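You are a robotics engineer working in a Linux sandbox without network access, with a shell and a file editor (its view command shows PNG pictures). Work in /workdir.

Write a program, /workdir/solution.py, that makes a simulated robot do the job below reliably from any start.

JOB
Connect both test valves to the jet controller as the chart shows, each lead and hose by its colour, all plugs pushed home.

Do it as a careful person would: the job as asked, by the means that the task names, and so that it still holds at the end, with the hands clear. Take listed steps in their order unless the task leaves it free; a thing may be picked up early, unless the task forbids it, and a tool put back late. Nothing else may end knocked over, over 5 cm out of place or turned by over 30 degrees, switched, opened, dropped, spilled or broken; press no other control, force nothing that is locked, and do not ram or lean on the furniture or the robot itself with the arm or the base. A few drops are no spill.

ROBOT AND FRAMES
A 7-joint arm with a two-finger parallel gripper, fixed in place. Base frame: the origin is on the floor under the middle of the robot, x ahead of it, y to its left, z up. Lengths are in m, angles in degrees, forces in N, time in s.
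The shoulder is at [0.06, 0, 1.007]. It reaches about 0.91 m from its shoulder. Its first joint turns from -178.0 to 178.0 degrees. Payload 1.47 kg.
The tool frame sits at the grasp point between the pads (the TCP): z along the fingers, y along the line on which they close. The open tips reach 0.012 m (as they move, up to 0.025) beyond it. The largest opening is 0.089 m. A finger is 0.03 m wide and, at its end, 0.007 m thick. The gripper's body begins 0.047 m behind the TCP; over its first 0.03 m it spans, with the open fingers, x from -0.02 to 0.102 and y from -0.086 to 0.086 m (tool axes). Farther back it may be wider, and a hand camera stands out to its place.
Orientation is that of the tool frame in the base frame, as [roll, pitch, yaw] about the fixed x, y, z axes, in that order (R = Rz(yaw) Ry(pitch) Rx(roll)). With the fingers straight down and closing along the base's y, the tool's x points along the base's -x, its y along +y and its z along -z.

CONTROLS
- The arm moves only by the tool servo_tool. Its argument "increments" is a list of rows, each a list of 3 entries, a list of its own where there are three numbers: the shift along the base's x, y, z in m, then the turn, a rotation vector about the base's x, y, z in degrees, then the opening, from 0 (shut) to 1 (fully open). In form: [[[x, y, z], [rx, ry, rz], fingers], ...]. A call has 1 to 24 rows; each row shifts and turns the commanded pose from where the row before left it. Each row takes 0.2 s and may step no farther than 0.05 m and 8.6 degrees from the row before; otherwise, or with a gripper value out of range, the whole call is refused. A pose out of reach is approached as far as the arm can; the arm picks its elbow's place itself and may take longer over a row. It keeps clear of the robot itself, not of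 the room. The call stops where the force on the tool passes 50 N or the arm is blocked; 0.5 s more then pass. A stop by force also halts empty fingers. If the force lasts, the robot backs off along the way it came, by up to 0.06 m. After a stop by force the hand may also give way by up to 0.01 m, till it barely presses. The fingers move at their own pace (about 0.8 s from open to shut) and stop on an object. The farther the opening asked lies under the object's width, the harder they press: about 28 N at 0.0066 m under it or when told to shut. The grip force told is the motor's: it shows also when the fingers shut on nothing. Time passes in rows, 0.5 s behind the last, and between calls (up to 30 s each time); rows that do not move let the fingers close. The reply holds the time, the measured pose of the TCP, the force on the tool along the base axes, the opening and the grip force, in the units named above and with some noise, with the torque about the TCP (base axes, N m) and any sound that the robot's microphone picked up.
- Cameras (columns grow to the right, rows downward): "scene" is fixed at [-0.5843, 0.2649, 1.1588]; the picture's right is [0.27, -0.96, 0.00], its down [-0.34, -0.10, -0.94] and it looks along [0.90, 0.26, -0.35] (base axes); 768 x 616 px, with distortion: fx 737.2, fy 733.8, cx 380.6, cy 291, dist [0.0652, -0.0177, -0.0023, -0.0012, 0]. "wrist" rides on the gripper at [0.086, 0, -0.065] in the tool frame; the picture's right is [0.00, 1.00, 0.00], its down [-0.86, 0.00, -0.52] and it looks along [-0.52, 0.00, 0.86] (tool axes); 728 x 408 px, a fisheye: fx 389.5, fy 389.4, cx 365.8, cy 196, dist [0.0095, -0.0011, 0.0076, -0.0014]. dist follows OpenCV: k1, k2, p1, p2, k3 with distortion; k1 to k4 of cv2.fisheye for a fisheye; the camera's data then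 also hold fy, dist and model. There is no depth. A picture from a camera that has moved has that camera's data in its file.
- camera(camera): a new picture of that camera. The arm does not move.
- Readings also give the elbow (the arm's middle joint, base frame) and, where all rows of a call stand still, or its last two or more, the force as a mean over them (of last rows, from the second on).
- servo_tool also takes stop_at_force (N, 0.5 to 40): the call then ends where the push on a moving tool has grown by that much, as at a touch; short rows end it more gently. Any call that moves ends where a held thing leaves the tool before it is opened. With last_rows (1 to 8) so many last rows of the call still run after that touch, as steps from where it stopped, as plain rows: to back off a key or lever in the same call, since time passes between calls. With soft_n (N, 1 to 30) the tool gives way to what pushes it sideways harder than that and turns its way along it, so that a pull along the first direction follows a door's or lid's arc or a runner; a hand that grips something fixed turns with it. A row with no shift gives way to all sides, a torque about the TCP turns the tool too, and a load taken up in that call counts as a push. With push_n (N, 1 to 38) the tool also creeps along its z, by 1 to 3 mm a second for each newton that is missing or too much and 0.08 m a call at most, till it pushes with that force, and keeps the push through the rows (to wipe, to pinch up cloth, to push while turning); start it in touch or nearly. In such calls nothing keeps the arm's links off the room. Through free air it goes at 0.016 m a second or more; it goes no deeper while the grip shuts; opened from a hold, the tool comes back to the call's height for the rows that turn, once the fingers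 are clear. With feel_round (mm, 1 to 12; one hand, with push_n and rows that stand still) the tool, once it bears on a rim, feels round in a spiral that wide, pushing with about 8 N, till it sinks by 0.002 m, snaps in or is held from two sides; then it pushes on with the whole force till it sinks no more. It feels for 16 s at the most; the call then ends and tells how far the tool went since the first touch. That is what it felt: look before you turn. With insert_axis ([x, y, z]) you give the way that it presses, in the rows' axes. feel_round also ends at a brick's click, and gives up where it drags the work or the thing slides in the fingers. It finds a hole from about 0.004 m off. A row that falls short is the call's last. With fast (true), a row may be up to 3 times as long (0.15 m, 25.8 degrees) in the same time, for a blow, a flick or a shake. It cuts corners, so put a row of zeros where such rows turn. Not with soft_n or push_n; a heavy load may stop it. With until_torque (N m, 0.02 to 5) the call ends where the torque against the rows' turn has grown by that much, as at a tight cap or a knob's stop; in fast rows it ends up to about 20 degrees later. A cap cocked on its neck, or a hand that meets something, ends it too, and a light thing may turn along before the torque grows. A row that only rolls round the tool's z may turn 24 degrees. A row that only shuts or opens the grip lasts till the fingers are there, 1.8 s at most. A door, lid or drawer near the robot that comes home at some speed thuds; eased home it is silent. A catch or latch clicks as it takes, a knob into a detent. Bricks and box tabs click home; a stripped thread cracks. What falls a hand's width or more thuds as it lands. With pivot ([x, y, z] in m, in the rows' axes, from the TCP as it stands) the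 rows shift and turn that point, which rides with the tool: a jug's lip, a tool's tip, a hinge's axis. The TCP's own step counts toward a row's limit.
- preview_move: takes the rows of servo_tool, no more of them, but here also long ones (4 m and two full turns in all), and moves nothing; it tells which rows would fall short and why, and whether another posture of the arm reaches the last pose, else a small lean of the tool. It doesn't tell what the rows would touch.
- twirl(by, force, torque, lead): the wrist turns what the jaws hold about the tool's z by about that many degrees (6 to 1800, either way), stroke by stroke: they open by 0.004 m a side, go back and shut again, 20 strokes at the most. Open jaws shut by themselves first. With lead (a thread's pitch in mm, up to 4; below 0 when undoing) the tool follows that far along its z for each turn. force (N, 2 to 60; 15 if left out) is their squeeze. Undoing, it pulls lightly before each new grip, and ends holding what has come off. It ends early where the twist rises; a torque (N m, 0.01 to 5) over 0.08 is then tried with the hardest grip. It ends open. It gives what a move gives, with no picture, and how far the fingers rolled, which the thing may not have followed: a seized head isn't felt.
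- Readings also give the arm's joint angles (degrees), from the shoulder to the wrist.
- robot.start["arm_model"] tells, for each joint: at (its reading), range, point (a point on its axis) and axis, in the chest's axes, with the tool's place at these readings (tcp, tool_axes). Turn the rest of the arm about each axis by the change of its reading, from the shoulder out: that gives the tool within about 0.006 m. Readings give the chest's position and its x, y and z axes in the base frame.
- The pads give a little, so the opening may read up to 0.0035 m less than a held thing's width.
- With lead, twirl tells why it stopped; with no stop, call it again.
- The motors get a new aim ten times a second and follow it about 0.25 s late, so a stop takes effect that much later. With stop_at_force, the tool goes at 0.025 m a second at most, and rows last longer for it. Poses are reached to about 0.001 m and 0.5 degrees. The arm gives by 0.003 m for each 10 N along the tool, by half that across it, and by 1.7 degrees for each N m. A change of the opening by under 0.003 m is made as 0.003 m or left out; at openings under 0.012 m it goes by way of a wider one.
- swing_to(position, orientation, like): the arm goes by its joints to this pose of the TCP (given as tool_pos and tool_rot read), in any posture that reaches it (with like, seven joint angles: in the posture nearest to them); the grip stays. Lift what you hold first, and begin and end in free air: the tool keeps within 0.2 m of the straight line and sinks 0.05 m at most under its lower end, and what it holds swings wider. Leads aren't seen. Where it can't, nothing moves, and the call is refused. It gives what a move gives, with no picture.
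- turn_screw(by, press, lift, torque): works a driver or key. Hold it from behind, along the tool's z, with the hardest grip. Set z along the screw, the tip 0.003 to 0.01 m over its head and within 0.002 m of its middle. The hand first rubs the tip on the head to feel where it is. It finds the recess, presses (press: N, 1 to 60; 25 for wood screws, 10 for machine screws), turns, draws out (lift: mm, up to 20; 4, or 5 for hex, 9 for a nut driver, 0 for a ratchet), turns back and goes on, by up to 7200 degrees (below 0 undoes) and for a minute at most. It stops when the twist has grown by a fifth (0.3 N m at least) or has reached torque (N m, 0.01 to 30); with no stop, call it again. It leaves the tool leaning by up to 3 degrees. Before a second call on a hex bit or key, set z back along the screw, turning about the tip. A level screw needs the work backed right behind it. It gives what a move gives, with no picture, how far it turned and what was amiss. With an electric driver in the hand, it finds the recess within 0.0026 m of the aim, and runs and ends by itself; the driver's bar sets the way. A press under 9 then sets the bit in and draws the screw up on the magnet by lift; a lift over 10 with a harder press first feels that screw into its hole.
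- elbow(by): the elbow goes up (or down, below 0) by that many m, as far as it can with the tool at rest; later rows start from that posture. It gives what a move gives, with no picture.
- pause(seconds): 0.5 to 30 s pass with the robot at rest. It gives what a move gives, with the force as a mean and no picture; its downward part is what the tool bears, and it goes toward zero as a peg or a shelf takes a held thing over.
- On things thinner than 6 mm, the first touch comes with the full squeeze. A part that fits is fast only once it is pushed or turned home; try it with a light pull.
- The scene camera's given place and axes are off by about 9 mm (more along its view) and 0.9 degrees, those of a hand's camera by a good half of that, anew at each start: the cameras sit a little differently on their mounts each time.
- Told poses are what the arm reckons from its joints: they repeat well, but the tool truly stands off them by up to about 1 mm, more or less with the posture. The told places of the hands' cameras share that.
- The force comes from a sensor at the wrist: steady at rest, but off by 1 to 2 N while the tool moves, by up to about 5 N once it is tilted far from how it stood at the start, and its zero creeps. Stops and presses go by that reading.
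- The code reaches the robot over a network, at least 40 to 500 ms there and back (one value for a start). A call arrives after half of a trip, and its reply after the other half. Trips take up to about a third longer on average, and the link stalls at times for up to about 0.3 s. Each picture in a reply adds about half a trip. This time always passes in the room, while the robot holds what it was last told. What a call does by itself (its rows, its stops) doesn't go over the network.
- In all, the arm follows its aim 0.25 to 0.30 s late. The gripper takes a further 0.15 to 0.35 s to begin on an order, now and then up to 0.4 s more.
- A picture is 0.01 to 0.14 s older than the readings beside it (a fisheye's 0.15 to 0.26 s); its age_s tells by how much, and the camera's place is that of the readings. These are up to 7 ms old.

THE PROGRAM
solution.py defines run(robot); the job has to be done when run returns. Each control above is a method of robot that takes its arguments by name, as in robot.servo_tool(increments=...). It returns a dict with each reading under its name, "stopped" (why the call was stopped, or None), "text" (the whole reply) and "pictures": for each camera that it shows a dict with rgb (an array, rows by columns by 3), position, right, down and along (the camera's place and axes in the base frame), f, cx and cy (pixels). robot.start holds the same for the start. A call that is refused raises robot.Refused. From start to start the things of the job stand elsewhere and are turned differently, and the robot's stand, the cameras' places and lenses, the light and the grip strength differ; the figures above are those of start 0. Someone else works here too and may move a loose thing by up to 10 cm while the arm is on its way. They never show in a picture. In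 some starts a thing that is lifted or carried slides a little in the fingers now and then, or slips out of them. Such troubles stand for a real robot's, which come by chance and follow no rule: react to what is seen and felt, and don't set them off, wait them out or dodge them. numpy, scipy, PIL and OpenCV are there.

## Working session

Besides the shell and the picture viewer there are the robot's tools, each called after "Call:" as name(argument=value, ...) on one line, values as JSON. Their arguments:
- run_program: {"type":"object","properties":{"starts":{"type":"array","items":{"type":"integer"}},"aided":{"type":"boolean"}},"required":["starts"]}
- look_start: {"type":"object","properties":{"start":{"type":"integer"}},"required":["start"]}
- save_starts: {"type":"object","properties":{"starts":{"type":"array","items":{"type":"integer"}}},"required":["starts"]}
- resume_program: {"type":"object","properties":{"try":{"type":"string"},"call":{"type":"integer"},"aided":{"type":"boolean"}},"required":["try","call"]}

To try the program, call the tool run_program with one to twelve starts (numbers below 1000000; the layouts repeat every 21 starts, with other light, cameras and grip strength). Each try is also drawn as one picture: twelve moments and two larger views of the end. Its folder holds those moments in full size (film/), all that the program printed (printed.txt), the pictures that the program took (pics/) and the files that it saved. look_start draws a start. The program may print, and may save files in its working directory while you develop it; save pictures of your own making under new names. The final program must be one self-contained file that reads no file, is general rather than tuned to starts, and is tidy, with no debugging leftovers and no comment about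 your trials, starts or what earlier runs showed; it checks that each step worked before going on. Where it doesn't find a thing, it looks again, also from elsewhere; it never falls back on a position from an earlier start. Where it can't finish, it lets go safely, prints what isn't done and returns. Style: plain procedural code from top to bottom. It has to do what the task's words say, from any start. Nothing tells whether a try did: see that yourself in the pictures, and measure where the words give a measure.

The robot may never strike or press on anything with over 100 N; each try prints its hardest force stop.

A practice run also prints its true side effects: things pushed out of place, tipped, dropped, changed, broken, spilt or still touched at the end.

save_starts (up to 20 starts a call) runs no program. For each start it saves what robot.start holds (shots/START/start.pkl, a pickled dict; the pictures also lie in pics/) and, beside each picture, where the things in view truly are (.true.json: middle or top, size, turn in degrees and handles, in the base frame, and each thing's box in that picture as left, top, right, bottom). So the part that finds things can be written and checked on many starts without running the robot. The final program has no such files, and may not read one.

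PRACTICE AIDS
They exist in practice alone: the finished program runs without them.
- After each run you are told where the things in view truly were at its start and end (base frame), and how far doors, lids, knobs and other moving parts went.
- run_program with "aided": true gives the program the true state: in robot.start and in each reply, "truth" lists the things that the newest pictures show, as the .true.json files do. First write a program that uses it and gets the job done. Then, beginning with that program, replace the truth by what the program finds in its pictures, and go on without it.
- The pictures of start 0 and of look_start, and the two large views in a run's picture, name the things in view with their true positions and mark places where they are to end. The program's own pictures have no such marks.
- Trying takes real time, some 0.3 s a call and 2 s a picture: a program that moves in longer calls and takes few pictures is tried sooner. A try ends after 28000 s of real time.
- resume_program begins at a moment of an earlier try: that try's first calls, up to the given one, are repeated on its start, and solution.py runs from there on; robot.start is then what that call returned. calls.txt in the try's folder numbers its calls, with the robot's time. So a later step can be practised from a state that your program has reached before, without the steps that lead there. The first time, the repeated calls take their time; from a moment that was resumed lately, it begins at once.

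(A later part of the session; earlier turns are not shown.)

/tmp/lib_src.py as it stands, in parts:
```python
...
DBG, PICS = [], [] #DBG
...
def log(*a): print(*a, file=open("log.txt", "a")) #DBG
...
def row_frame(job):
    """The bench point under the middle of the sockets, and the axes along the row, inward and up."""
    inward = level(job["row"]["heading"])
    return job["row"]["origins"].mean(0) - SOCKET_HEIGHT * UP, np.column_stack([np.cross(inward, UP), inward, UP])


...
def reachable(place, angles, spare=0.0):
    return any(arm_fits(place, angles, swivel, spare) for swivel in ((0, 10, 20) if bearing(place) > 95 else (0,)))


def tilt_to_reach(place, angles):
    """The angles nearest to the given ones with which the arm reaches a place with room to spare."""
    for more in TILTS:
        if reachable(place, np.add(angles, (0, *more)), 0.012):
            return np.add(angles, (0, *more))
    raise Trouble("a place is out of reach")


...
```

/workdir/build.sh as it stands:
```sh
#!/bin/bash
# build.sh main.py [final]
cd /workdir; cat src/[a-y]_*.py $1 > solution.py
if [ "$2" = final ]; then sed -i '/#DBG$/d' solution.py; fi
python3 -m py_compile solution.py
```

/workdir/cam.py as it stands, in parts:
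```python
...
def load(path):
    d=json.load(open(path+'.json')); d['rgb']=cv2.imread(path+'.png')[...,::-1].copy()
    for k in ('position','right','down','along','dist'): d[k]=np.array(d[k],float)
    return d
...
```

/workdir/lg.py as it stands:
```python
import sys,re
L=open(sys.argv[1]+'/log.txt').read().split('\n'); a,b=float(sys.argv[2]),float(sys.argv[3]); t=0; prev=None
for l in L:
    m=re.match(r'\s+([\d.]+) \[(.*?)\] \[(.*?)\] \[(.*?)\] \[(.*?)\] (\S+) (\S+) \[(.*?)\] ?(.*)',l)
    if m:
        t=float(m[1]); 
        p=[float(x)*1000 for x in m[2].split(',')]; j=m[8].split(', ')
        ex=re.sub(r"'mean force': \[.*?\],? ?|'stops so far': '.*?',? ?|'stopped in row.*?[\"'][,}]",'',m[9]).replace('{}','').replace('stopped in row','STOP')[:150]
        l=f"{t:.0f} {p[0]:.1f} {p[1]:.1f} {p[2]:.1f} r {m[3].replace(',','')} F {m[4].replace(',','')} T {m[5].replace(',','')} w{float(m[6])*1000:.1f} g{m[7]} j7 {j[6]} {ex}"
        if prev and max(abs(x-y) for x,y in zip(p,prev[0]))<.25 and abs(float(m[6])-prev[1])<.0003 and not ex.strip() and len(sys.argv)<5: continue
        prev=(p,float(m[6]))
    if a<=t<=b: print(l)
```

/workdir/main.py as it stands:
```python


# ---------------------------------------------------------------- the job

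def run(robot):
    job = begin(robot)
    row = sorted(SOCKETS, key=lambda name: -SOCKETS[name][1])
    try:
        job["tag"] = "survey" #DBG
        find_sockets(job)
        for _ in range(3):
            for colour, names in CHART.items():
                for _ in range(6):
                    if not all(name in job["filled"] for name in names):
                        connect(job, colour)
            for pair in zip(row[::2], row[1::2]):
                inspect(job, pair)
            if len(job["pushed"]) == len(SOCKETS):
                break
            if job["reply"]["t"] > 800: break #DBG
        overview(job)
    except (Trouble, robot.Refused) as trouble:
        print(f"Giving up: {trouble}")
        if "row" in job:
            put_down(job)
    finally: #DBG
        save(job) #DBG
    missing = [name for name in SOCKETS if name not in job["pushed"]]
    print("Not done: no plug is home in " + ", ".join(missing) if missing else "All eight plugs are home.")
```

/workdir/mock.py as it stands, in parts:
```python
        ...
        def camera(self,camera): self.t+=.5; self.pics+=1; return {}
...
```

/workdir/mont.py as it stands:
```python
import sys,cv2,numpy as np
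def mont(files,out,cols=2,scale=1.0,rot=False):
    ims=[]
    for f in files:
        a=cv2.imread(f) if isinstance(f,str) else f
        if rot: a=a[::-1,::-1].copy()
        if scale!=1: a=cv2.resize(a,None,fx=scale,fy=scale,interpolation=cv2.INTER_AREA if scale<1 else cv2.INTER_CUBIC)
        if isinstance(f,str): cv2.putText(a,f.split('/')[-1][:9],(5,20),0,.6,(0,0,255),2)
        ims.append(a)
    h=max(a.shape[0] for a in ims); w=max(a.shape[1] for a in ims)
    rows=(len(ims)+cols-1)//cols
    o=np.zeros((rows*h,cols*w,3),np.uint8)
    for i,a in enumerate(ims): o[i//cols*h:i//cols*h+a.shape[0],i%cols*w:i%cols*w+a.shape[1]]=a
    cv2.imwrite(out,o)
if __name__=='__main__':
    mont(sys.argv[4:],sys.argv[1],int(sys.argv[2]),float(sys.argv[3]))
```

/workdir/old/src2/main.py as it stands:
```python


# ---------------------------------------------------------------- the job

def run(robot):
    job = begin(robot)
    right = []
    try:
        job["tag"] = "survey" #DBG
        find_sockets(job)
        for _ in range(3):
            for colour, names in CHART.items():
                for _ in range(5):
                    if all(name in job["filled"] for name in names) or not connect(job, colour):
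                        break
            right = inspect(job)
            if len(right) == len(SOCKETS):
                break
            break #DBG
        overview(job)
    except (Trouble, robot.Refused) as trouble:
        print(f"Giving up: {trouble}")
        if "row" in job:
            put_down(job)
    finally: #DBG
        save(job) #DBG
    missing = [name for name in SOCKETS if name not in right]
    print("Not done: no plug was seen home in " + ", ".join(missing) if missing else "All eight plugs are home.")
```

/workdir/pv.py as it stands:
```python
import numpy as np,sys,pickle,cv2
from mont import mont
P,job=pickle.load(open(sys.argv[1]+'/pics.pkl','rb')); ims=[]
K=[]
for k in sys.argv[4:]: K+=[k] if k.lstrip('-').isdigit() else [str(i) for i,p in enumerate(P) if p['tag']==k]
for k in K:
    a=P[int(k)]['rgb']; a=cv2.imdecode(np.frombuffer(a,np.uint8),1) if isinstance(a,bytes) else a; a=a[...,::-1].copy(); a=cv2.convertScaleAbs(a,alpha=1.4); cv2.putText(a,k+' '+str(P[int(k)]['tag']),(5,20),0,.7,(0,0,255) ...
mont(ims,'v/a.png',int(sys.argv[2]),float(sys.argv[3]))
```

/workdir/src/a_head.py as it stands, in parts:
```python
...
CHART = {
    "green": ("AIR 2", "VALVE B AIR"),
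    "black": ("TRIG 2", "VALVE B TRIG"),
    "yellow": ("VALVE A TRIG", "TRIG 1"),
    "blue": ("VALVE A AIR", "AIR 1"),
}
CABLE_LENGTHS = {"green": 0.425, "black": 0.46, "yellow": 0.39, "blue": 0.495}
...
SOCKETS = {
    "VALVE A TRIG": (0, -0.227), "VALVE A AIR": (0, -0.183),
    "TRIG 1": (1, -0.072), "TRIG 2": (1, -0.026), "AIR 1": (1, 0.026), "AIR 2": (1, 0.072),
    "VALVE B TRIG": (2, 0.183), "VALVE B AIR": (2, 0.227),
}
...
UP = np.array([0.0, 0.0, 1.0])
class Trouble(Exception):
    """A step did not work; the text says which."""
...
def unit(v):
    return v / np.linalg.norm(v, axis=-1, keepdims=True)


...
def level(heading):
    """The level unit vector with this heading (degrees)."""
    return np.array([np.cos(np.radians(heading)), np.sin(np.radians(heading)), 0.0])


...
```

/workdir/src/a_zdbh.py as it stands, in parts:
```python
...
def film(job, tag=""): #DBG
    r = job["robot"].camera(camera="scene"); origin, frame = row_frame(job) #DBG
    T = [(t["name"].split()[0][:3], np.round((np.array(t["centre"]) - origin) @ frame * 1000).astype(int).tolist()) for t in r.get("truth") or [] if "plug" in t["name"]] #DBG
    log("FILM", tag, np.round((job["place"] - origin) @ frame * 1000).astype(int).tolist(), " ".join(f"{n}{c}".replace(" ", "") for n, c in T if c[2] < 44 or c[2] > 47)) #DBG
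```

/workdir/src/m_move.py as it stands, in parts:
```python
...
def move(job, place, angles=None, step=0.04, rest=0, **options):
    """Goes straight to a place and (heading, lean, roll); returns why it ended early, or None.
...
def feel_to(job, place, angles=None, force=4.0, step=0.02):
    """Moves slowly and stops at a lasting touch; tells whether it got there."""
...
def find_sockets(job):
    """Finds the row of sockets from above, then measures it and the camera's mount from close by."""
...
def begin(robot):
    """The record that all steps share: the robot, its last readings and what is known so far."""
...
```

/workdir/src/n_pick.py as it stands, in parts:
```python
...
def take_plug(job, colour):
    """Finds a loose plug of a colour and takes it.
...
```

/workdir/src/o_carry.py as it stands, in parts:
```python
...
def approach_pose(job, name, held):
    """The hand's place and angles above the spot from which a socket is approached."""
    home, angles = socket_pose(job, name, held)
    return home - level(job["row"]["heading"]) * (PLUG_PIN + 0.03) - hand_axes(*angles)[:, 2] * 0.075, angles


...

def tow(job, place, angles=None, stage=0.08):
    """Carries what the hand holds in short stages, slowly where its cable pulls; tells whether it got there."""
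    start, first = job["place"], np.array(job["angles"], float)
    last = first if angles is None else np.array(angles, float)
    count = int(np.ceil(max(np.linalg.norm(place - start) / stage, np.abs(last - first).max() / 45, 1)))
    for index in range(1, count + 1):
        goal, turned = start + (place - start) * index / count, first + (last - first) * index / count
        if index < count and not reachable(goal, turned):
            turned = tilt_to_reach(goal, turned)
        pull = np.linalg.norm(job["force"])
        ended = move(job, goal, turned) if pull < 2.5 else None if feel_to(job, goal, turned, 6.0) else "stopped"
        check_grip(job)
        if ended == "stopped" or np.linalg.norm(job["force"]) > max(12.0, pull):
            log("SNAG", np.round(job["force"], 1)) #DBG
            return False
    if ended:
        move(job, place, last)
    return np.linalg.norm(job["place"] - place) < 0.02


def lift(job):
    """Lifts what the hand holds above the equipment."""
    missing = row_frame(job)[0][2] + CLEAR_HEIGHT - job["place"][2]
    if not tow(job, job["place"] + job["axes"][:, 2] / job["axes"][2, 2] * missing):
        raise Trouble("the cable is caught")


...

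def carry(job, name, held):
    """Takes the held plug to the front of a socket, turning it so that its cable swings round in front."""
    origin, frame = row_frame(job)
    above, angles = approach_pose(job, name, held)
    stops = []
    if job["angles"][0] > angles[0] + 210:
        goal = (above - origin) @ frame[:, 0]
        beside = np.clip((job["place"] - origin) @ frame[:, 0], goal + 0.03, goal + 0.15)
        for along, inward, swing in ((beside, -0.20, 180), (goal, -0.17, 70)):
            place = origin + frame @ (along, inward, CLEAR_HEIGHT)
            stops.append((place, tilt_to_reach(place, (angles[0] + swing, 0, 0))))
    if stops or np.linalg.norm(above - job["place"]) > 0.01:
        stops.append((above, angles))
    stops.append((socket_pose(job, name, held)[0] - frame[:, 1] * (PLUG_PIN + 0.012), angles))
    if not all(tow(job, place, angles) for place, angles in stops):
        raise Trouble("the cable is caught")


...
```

```bash
cd /workdir && cat > m8.py <<'E'


def far_plug(job, colour):
    origin, frame = row_frame(job)
    T = [np.round((np.array(t["centre"]) - origin) @ frame * 1000).astype(int) for t in job["robot"].camera(camera="scene").get("truth") or [] if "plug" in t["name"] and colour in t["name"]]
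    hand = (job["place"] - origin) @ frame * 1000
    T = [t for t in T if np.linalg.norm(t - hand) > 60]
    return T[0] if T else np.array([999, 999, 999])


def lay(job, colour, name, held, variant):
    length = CABLE_LENGTHS[colour]
    origin, frame = row_frame(job)
    for nearer, swing in itertools.product(np.arange(0, 0.2, 0.03), range(0, 91, 15)):
        spot = origin + frame @ (SOCKETS[name][1] - length + 0.075 + nearer, -0.125, 0)
        angles = np.array([job["row"]["heading"] + swing, 45, 0])
        top = spot + level(angles[0]) * 0.028 + (length + 0.035) * UP
        if reachable(top, angles, 0.02) and reachable(top - 0.13 * UP, angles, 0.02):
            break
    tow(job, top - 0.13 * UP, angles, stage=0.07) and feel_to(job, top, angles, 6.0, step=0.003)
    a = far_plug(job, colour)
    above, last = approach_pose(job, name, held)
    way = unit((above - top) * (1, 1, 0))
    if variant == 0:
        move(job, top - 0.04 * UP + 0.04 * frame[:, 0], step=0.0035, rest=1)
        t2 = job["place"]
        for part in (1 / 3, 2 / 3, 1):
            across, down = np.sin(part * np.pi / 2), 1 - np.cos(part * np.pi / 2)
            place, turned = t2 + (above - t2) * (across, across, down), angles + (last - angles) * part
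            tow(job, place, turned if part == 1 else tilt_to_reach(place, turned), stage=0.25)
    else:
        path = {1: ((0.04, 0.04, 0.0035), (0.125, 0.08, 0.007)), 2: ((0.04, 0.04, 0.0035), (0.10, 0.10, 0.007)),
                3: ((0.02, 0.025, 0.0035), (0.15, 0.075, 0.007))}[variant]
        for across, down, step in path:
            place = top + frame[:, 0] * across - down * UP
            move(job, place, tilt_to_reach(place, angles), step=step)
        t2 = job["place"]
        for part in (0.5, 1):
            place, turned = t2 + (above - t2) * part, angles + (last - angles) * part
            move(job, place, turned if part == 1 else tilt_to_reach(place, turned), step=0.016)
    carry(job, name, held)
    b = far_plug(job, colour)
    s = (spot - origin) @ frame * 1000
    log("RES", variant, colour, swing, *np.round(a[:2] - s[:2]).astype(int), *np.round(b[:2] - s[:2]).astype(int))
    lift(job)


def run(robot):
    job = begin(robot)
    find_sockets(job)
    k = int(round(job["row"]["origins"][1][0] * 20 + job["row"]["origins"][1][1] * 20)) 
    colour = ORDER[k % 4]
    held, _ = take_plug(job, colour)
    lift(job)
    for rep in range(5):
        for variant in (0, 1, 2, 3):
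            lay(job, colour, CHART[colour][1], held, variant)
E
python3 - <<'E'
import pickle,glob
for d in sorted(glob.glob('/workdir/runs/022_*')):
    o=pickle.load(open(d+'/pics.pkl','rb'))[1]['row']['origins'][1]; print(d[-2:],o.round(3),int(round(o[0]*20+o[1]*20))%4)
E
```

```text
30 [0.152 0.634 0.784] 0
34 [0.3   0.585 0.785] 2
36 [0.151 0.534 0.785] 2
37 [0.299 0.584 0.785] 2
38 [0.2   0.585 0.786] 0
39 [0.2   0.635 0.785] 1
40 [0.251 0.585 0.785] 1
41 [0.25  0.535 0.785] 0
```

```bash
cd /workdir && echo 'ORDER = ["blue", "yellow", "black", "green"]' >> m8.py && cat src/[a-y]_*.py m8.py > solution.py && python3 -c "import solution"
```

```text
(no output)
```

Call:
run_program(starts=[38,40,36,37], aided=true)

```text
start 38: the program ran to its end; ended at 839 s after 407 calls; force stops 0; side effects: blue hose a is still touched; picture: runs/024_start38/film.png
truly, at the start (base frame, m): blue air hose middle [0.227, 0.39, 0.743]; blue hose plug middle [-0.02, 0.373, 0.747], turned 94.0 degrees; blue hose plug middle [0.475, 0.404, 0.747], turned 94.0 degrees; black trigger lead middle [0.191, 0.481, 0.743]; black plug middle [-0.039, 0.484, 0.747], turned 89.0 degrees; black plug middle [0.421, 0.474, 0.747], turned -92.0 degrees; green air hose middle [0.307, 0.495, 0.743]; green hose plug middle [0.096, 0.507, 0.747], turned 86.0 degrees; green hose plug middle [0.519, 0.48, 0.747], turned -94.0 degrees; yellow trigger lead middle [0.17, 0.537, 0.743]; yellow plug middle [-0.024, 0.533, 0.747], turned 91.0 degrees; yellow plug middle [0.364, 0.537, 0.747], turned 92.0 degrees
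truly, at the end (base frame, m): blue air hose middle [0.068, 0.456, 0.78]; blue hose plug middle [0.226, 0.546, 0.873], turned 107.0 degrees; blue hose plug middle [-0.167, 0.469, 0.747], turned -99.0 degrees; black trigger lead middle [0.191, 0.481, 0.743]; black plug middle [-0.039, 0.484, 0.747], turned 89.0 degrees; black plug middle [0.421, 0.474, 0.747], turned -92.0 degrees; green air hose middle [0.307, 0.495, 0.743]; green hose plug middle [0.096, 0.507, 0.747], turned 86.0 degrees; green hose plug middle [0.519, 0.48, 0.747], turned -94.0 degrees; yellow trigger lead middle [0.17, 0.537, 0.743]; yellow plug middle [-0.024, 0.533, 0.747], turned 91.0 degrees; yellow plug middle [0.364, 0.537, 0.747], turned 92.0 degrees

start 40: the program ran to its end; ended at 719 s after 368 calls; force stops 0; side effects: yellow lead a is still touched; picture: runs/024_start40/film.png
truly, at the start (base frame, m): blue air hose middle [0.355, 0.456, 0.744]; blue hose plug middle [0.113, 0.4, 0.747], turned -77.0 degrees; blue hose plug middle [0.597, 0.512, 0.747], turned 100.0 degrees; black trigger lead middle [0.184, 0.486, 0.743]; black plug middle [-0.044, 0.512, 0.747], turned 86.0 degrees; black plug middle [0.412, 0.455, 0.747], turned -94.0 degrees; green air hose middle [0.355, 0.497, 0.743]; green hose plug middle [0.152, 0.553, 0.747], turned 76.0 degrees; green hose plug middle [0.558, 0.439, 0.747], turned -98.0 degrees; yellow trigger lead middle [0.224, 0.502, 0.745]; yellow plug middle [0.039, 0.454, 0.747], turned 115.0 degrees; yellow plug middle [0.417, 0.517, 0.747], turned -75.0 degrees
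truly, at the end (base frame, m): blue air hose middle [0.355, 0.455, 0.744]; blue hose plug middle [0.114, 0.398, 0.747], turned -76.0 degrees; blue hose plug middle [0.597, 0.511, 0.747], turned 100.0 degrees; black trigger lead middle [0.183, 0.485, 0.743]; black plug middle [-0.046, 0.511, 0.747], turned 84.0 degrees; black plug middle [0.412, 0.456, 0.747], turned -97.0 degrees; green air hose middle [0.355, 0.497, 0.743]; green hose plug middle [0.152, 0.554, 0.747], turned 76.0 degrees; green hose plug middle [0.558, 0.44, 0.747], turned -98.0 degrees; yellow trigger lead middle [0.097, 0.438, 0.791]; yellow plug middle [0.178, 0.547, 0.871], turned 4.0 degrees; yellow plug middle [-0.063, 0.452, 0.747], turned -124.0 degrees

start 36: the program ran to its end; ended at 737 s after 388 calls; force stops 0; side effects: black lead a is still touched; picture: runs/024_start36/film.png
truly, at the start (base frame, m): blue air hose middle [0.1, 0.328, 0.743]; blue hose plug middle [-0.148, 0.323, 0.747], turned 91.0 degrees; blue hose plug middle [0.348, 0.331, 0.747], turned 91.0 degrees; black trigger lead middle [0.174, 0.412, 0.743]; black plug middle [-0.053, 0.416, 0.747], turned 81.0 degrees; black plug middle [0.402, 0.414, 0.747], turned 86.0 degrees; green air hose middle [0.095, 0.46, 0.748]; green hose plug middle [-0.115, 0.455, 0.747], turned -93.0 degrees; green hose plug middle [0.299, 0.511, 0.747], turned 112.0 degrees; yellow trigger lead middle [0.161, 0.485, 0.743]; yellow plug middle [-0.032, 0.471, 0.747], turned 94.0 degrees; yellow plug middle [0.355, 0.497, 0.747], turned 95.0 degrees
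truly, at the end (base frame, m): blue air hose middle [0.1, 0.322, 0.743]; blue hose plug middle [-0.148, 0.322, 0.747], turned 87.0 degrees; blue hose plug middle [0.348, 0.331, 0.747], turned -85.0 degrees; black trigger lead middle [0.256, 0.365, 0.78]; black plug middle [0.333, 0.492, 0.874], turned 89.0 degrees; black plug middle [0.058, 0.352, 0.747], turned -90.0 degrees; green air hose middle [0.095, 0.466, 0.743]; green hose plug middle [-0.115, 0.447, 0.747], turned 96.0 degrees; green hose plug middle [0.302, 0.505, 0.747], turned 105.0 degrees; yellow trigger lead middle [0.161, 0.485, 0.743]; yellow plug middle [-0.032, 0.471, 0.747], turned 93.0 degrees; yellow plug middle [0.355, 0.497, 0.747], turned 93.0 degrees

start 37: the program ran to its end; ended at 703 s after 379 calls; force stops 0; side effects: black lead a is still touched; picture: runs/024_start37/film.png
truly, at the start (base frame, m): blue air hose middle [0.4, 0.453, 0.744]; blue hose plug middle [0.156, 0.419, 0.747], turned 99.0 degrees; blue hose plug middle [0.646, 0.48, 0.747], turned -84.0 degrees; black trigger lead middle [0.31, 0.429, 0.743]; black plug middle [0.084, 0.45, 0.747], turned 88.0 degrees; black plug middle [0.535, 0.412, 0.747], turned -79.0 degrees; green air hose middle [0.206, 0.473, 0.743]; green hose plug middle [-0.005, 0.461, 0.747], turned 93.0 degrees; green hose plug middle [0.417, 0.478, 0.747], turned -89.0 degrees; yellow trigger lead middle [0.355, 0.498, 0.743]; yellow plug middle [0.164, 0.529, 0.747], turned -100.0 degrees; yellow plug middle [0.546, 0.467, 0.75], turned 122.0 degrees
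truly, at the end (base frame, m): blue air hose middle [0.402, 0.44, 0.743]; blue hose plug middle [0.157, 0.413, 0.747], turned 94.0 degrees; blue hose plug middle [0.646, 0.48, 0.747], turned 97.0 degrees; black trigger lead middle [0.398, 0.415, 0.782]; black plug middle [0.482, 0.537, 0.874], turned 88.0 degrees; black plug middle [0.253, 0.495, 0.747], turned -153.0 degrees; green air hose middle [0.205, 0.505, 0.743]; green hose plug middle [0.009, 0.471, 0.747], turned -55.0 degrees; green hose plug middle [0.414, 0.48, 0.747], turned 86.0 degrees; yellow trigger lead middle [0.355, 0.499, 0.743]; yellow plug middle [0.163, 0.526, 0.747], turned -97.0 degrees; yellow plug middle [0.546, 0.467, 0.75], turned 120.0 degrees
```

```bash
cd /workdir && for s in 38 40 36 37; do echo start $s; grep RES runs/024_start$s/log.txt | sort -k2,2 -s | awk '{r[$2]=r[$2] sprintf("  (%d,%d)>(%d,%d)",$5,$6,$7,$8); c=$3" "$4} END{print c; for(v=0;v<4;v++) print v, r[v]}'; done
```

```text
start 38
blue 75
0   (-27,-4)>(77,22)  (-23,-9)>(73,-27)  (-1,-11)>(98,-10)  (-13,-6)>(68,38)  (-16,-10)>(62,-16)
1   (-22,-9)>(3,-10)  (4,-5)>(-5,0)  (-7,3)>(36,18)  (-22,-4)>(7,-29)  (26,-25)>(4,24)
2   (-16,-17)>(14,-6)  (-6,10)>(34,22)  (-19,-2)>(7,3)  (-13,-36)>(5,-9)  (-14,11)>(16,19)
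3   (-16,-18)>(5,-7)  (-6,8)>(42,14)  (-14,-7)>(26,7)  (-22,-12)>(6,-2)  (-10,-4)>(28,13)
start 40
yellow 45
0   (-3,19)>(56,-12)  (17,21)>(56,3)  (-4,4)>(64,-10)  (18,13)>(296,-133)  (-23,-13)>(62,10)
1   (13,0)>(25,17)  (0,21)>(12,-7)  (-17,1)>(64,10)  (-7,-4)>(84,-51)  (-5,8)>(29,4)
2   (-24,42)>(46,15)  (-30,27)>(52,7)  (-8,9)>(62,8)  (-11,26)>(27,-36)  (-13,22)>(49,-5)
3   (0,12)>(71,-1)  (-17,4)>(85,-2)  (-11,12)>(58,7)  (-4,20)>(48,-19)  (-16,13)>(75,-5)
start 36
black 30
0   (-3,-7)>(50,4)  (15,-2)>(56,-1)  (10,-1)>(52,11)  (-21,-1)>(57,28)  (-1,-9)>(108,-41)
1   (-6,-26)>(6,-18)  (-9,-4)>(17,23)  (-7,-1)>(45,-2)  (-1,-14)>(34,-6)  (3,3)>(31,7)
2   (-10,0)>(29,10)  (-8,26)>(58,5)  (14,7)>(4,18)  (3,-13)>(66,3)  (-22,8)>(74,31)
3   (14,-12)>(47,4)  (-27,9)>(9,24)  (-17,5)>(90,-24)  (7,9)>(6,-52)  (7,6)>(111,-54)
start 37
black 15
0   (17,2)>(54,46)  (10,5)>(55,-20)  (-7,22)>(1201,1124)  (-9,9)>(157,37)  (157,37)>(157,37)
1   (5,12)>(1201,1124)  (-11,31)>(1201,1124)  (31,-8)>(-3,-7)  (157,37)>(157,37)  (157,37)>(157,37)
2   (-30,18)>(1201,1124)  (3,-32)>(1201,1124)  (-13,22)>(1201,1124)  (157,37)>(157,37)  (157,37)>(156,36)
3   (18,3)>(1201,1124)  (19,-6)>(5,-16)  (24,18)>(1201,1124)  (157,37)>(157,37)  (156,36)>(156,36)
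```

```bash
cd /workdir && cat > /tmp/e.py <<'E'
s=open('src/o_carry.py').read()
a=s.index('    move(job, top - 0.04 * UP + 0.04'); b=s.index('def carry(')
new='''    # The far plug is tipped over gently; then the cable is paid out as fast as the hand goes along.
    for across, down, step in ((0.04, 0.04, 0.0035), (0.125, 0.08, 0.007)):
        place = top + across * row_frame(job)[1][:, 0] - down * UP
        move(job, place, tilt_to_reach(place, angles), step=step)
    film(job, "down") #DBG
    above, last = approach_pose(job, name, held)
    halfway = (job["place"] + above) / 2
    for place, turned in ((halfway, tilt_to_reach(halfway, (angles + last) / 2)), (above, last)):
        if not tow(job, place, turned, stage=0.25, step=0.016):
            raise Trouble("the cable is caught")


'''
s=s[:a]+new+s[b:]
s=s.replace('def tow(job, place, angles=None, stage=0.08):','def tow(job, place, angles=None, stage=0.08, step=0.04):')
s=s.replace('ended = move(job, goal, turned) if pull < 2.5','ended = move(job, goal, turned, step) if pull < 2.5')
open('src/o_carry.py','w').write(s)
E
python3 /tmp/e.py; grep -n "measured\|^held\|in hand\|^plan\|PIC" runs/022_start34/log.txt | sed -n 14,30p | cut -c1-170; python3 lg.py runs/022_start34 430 450 | cut -c1-170
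```

```text
36:held [-0.0193  0.0194  6.1185]
53:PIC 11 hand
54:in hand -1.0 [-19.3  19.4   6.1] ([-19.5, -0.2, 21.2], 90)
71:PIC 12 over
74:PIC 13 close
76:PIC 14 close
77:measured green 0.96 [0.2157, 0.4746, 0.7485, 171.0, -27.25] ('err(al,ac,z)', [-0.2, 0.0, -0.0], 'yaw', -4.0, 'tilt', 62, -27.2)
78:plan (array([0.22987992, 0.47236443, 0.77411705]), array([171., -15.,   0.]), 0.022)
84:held [ -0.0206   0.0202 -12.45  ]
92:PIC 15 hand
93:in hand -1.9 [-20.6  20.2 -12.4] ([-23.5, -0.9, 19.4], 104)
121:PIC 16 inspect
124:PIC 17 inspect
127:PIC 18 inspect
131:PIC 19 over
134:PIC 20 close
136:PIC 21 close
432 299.9 395.2 1100.5 r -179.9 -6.2 -89.9 F 0.1 0.4 -0.2 T -0.09 0.0 -0.01 w88.9 g0.2 j7 150.5  
PIC 35 over
FOUND yellow [(0.74, [-0.359, -0.117, 0.007], 169)]
436 -42.2 494.8 859.5 r 165.7 -11.7 -8.4 F 1.1 0.4 -0.4 T -0.09 0.13 -0.05 w88.9 g0.1 j7 123.4  
PIC 36 close
438 -51.7 437.9 860.4 r -165.6 -11.8 -10.4 F -0.2 -0.7 -0.2 T 0.08 -0.05 0.01 w88.9 g0.1 j7 142.0  
PIC 37 close
measured yellow 0.95 [-0.0601, 0.4684, 0.7468, 171.5, 0.0] ('err(al,ac,z)', [0.3, -0.6, -0.2], 'yaw', -0.5, 'tilt', 90, 0.0)
plan (array([-0.03930923,  0.46528885,  0.7643342 ]), array([171.5,   0. ,   0. ]), 0.022)
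440 -38.8 465.2 879.0 r 180.0 0.3 -8.1 F -0.2 0.0 -0.4 T -0.01 -0.04 0.0 w22.1 g0.0 j7 113.0  
442 -39.5 464.5 782.1 r 180.0 -0.2 -8.6 F -0.1 0.2 -0.3 T -0.03 -0.03 0.0 w22.1 g0.0 j7 119.8  
443 -38.6 465.9 779.0 r 180.0 -0.2 -8.6 F -0.3 0.0 -0.3 T -0.02 -0.05 0.0 w22.1 g0.1 j7 120.0 STOP 3: the force on the tool changed by as much as was asked; the commanded
grasp [172.   0.   0.] depth -7.7
445 -39.6 464.6 889.5 r 179.9 0.1 -8.6 F -0.1 0.2 -0.4 T -0.04 -0.03 0.0 w22.1 g0.1 j7 113.3  
448 300.2 395.8 1099.8 r -179.7 -6.0 -90.1 F 0.3 0.1 -0.2 T -0.04 0.02 -0.01 w88.9 g0.0 j7 150.8  
PIC 38 over
```

```bash
cd /workdir && python3 pv.py runs/022_start34 2 1.0 13 15 37 39; python3 lg.py runs/022_start34 104 122 | cut -c1-150
```

```text
106 221.6 504.4 861.0 r 165.4 -11.8 3.6 F 1.0 -0.1 0.2 T 0.01 0.14 -0.04 w88.9 g0.0 j7 91.8  
PIC 13 close
109 209.0 446.2 860.1 r -165.8 -11.3 -25.4 F 0.2 -0.7 -0.1 T 0.09 0.01 0.03 w88.9 g0.0 j7 122.3  
PIC 14 close
measured green 0.96 [0.2157, 0.4746, 0.7485, 171.0, -27.25] ('err(al,ac,z)', [-0.2, 0.0, -0.0], 'yaw', -4.0, 'tilt', 62, -27.2)
plan (array([0.22987992, 0.47236443, 0.77411705]), array([171., -15.,   0.]), 0.022)
111 200.6 476.9 886.1 r -179.6 -15.4 -9.0 F 0.8 -0.8 -0.7 T 0.1 0.07 0.02 w21.6 g0.1 j7 105.2  
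113 225.2 473.3 790.4 r 179.9 -14.8 -9.0 F 0.8 -0.8 -1.1 T 0.1 0.07 0.02 w21.6 g0.1 j7 111.3  
114 231.0 471.6 773.1 r -180.0 -14.8 -9.0 F 0.4 -0.6 -0.7 T 0.08 0.01 0.02 w21.6 g0.0 j7 112.5  
grasp [171. -15.   0.] depth 9.3
116 230.1 472.1 773.3 r 179.9 -15.0 -9.0 F 0.4 -0.8 -0.5 T 0.1 0.03 0.02 w13.5 g27.8 j7 112.7  
held [ -0.0206   0.0202 -12.45  ]
117 215.3 474.4 830.8 r 179.9 -14.9 -9.0 F 0.7 -0.7 -0.9 T 0.08 0.07 0.02 w13.5 g27.6 j7 108.2  
118 199.0 477.5 890.7 r -179.7 -15.2 -9.1 F 0.7 -0.6 -0.4 T 0.08 0.08 0.01 w13.5 g27.5 j7 104.7  
120 257.2 484.9 884.5 r -180.0 -5.8 -35.9 F 0.1 -0.1 -0.4 T 0.01 0.0 0.0 w13.5 g27.9 j7 115.1  
122 313.6 493.6 879.0 r -180.0 3.2 -63.1 F -0.1 -0.2 -0.5 T 0.02 -0.01 0.0 w14.0 g28.1 j7 128.5  
```

View /workdir/v/a.png

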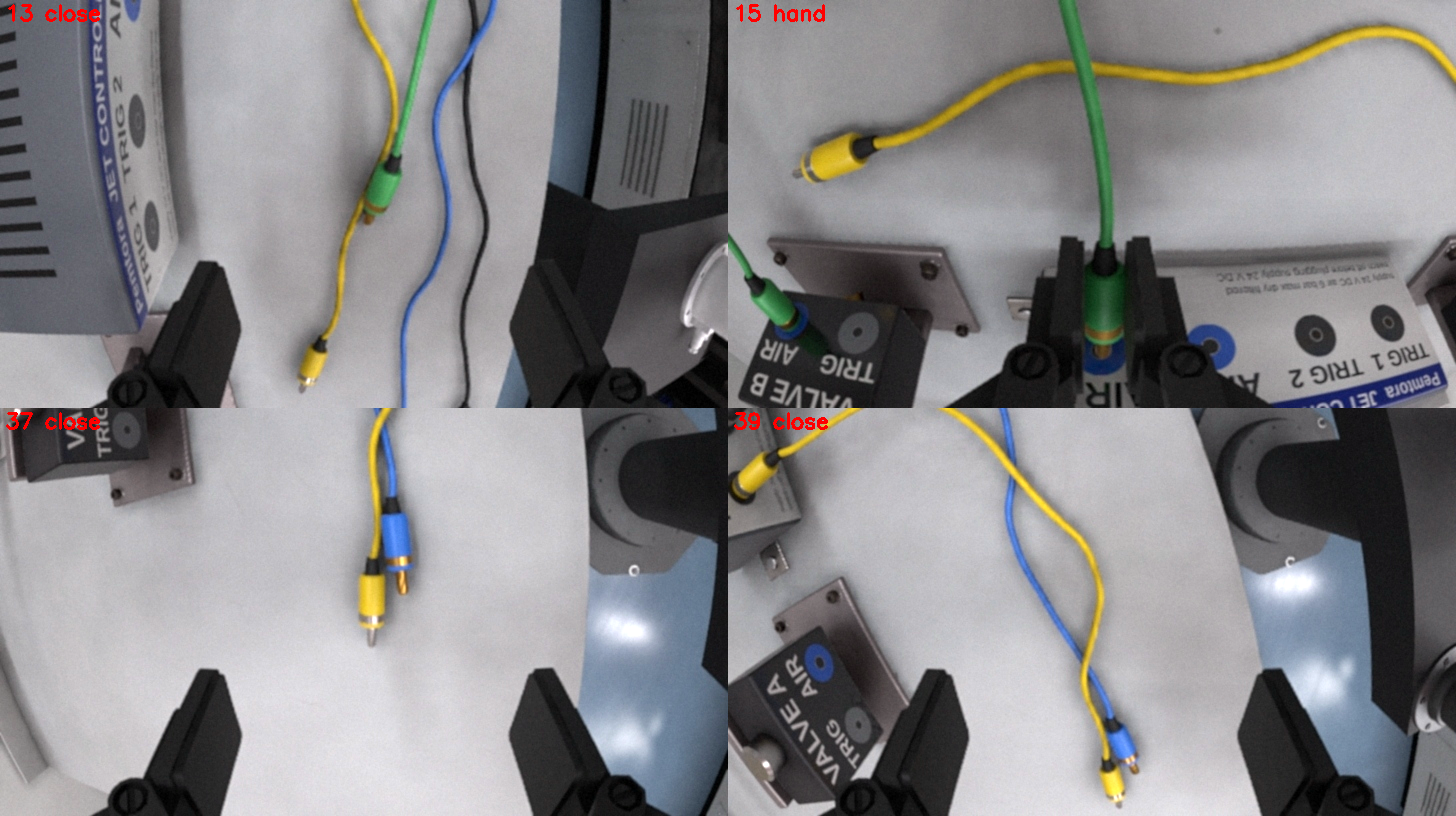

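```bash
cd /workdir && ./build.sh main.py && python3 -c "import solution" && cp -r src old/src5
```

```text
(no output)
```

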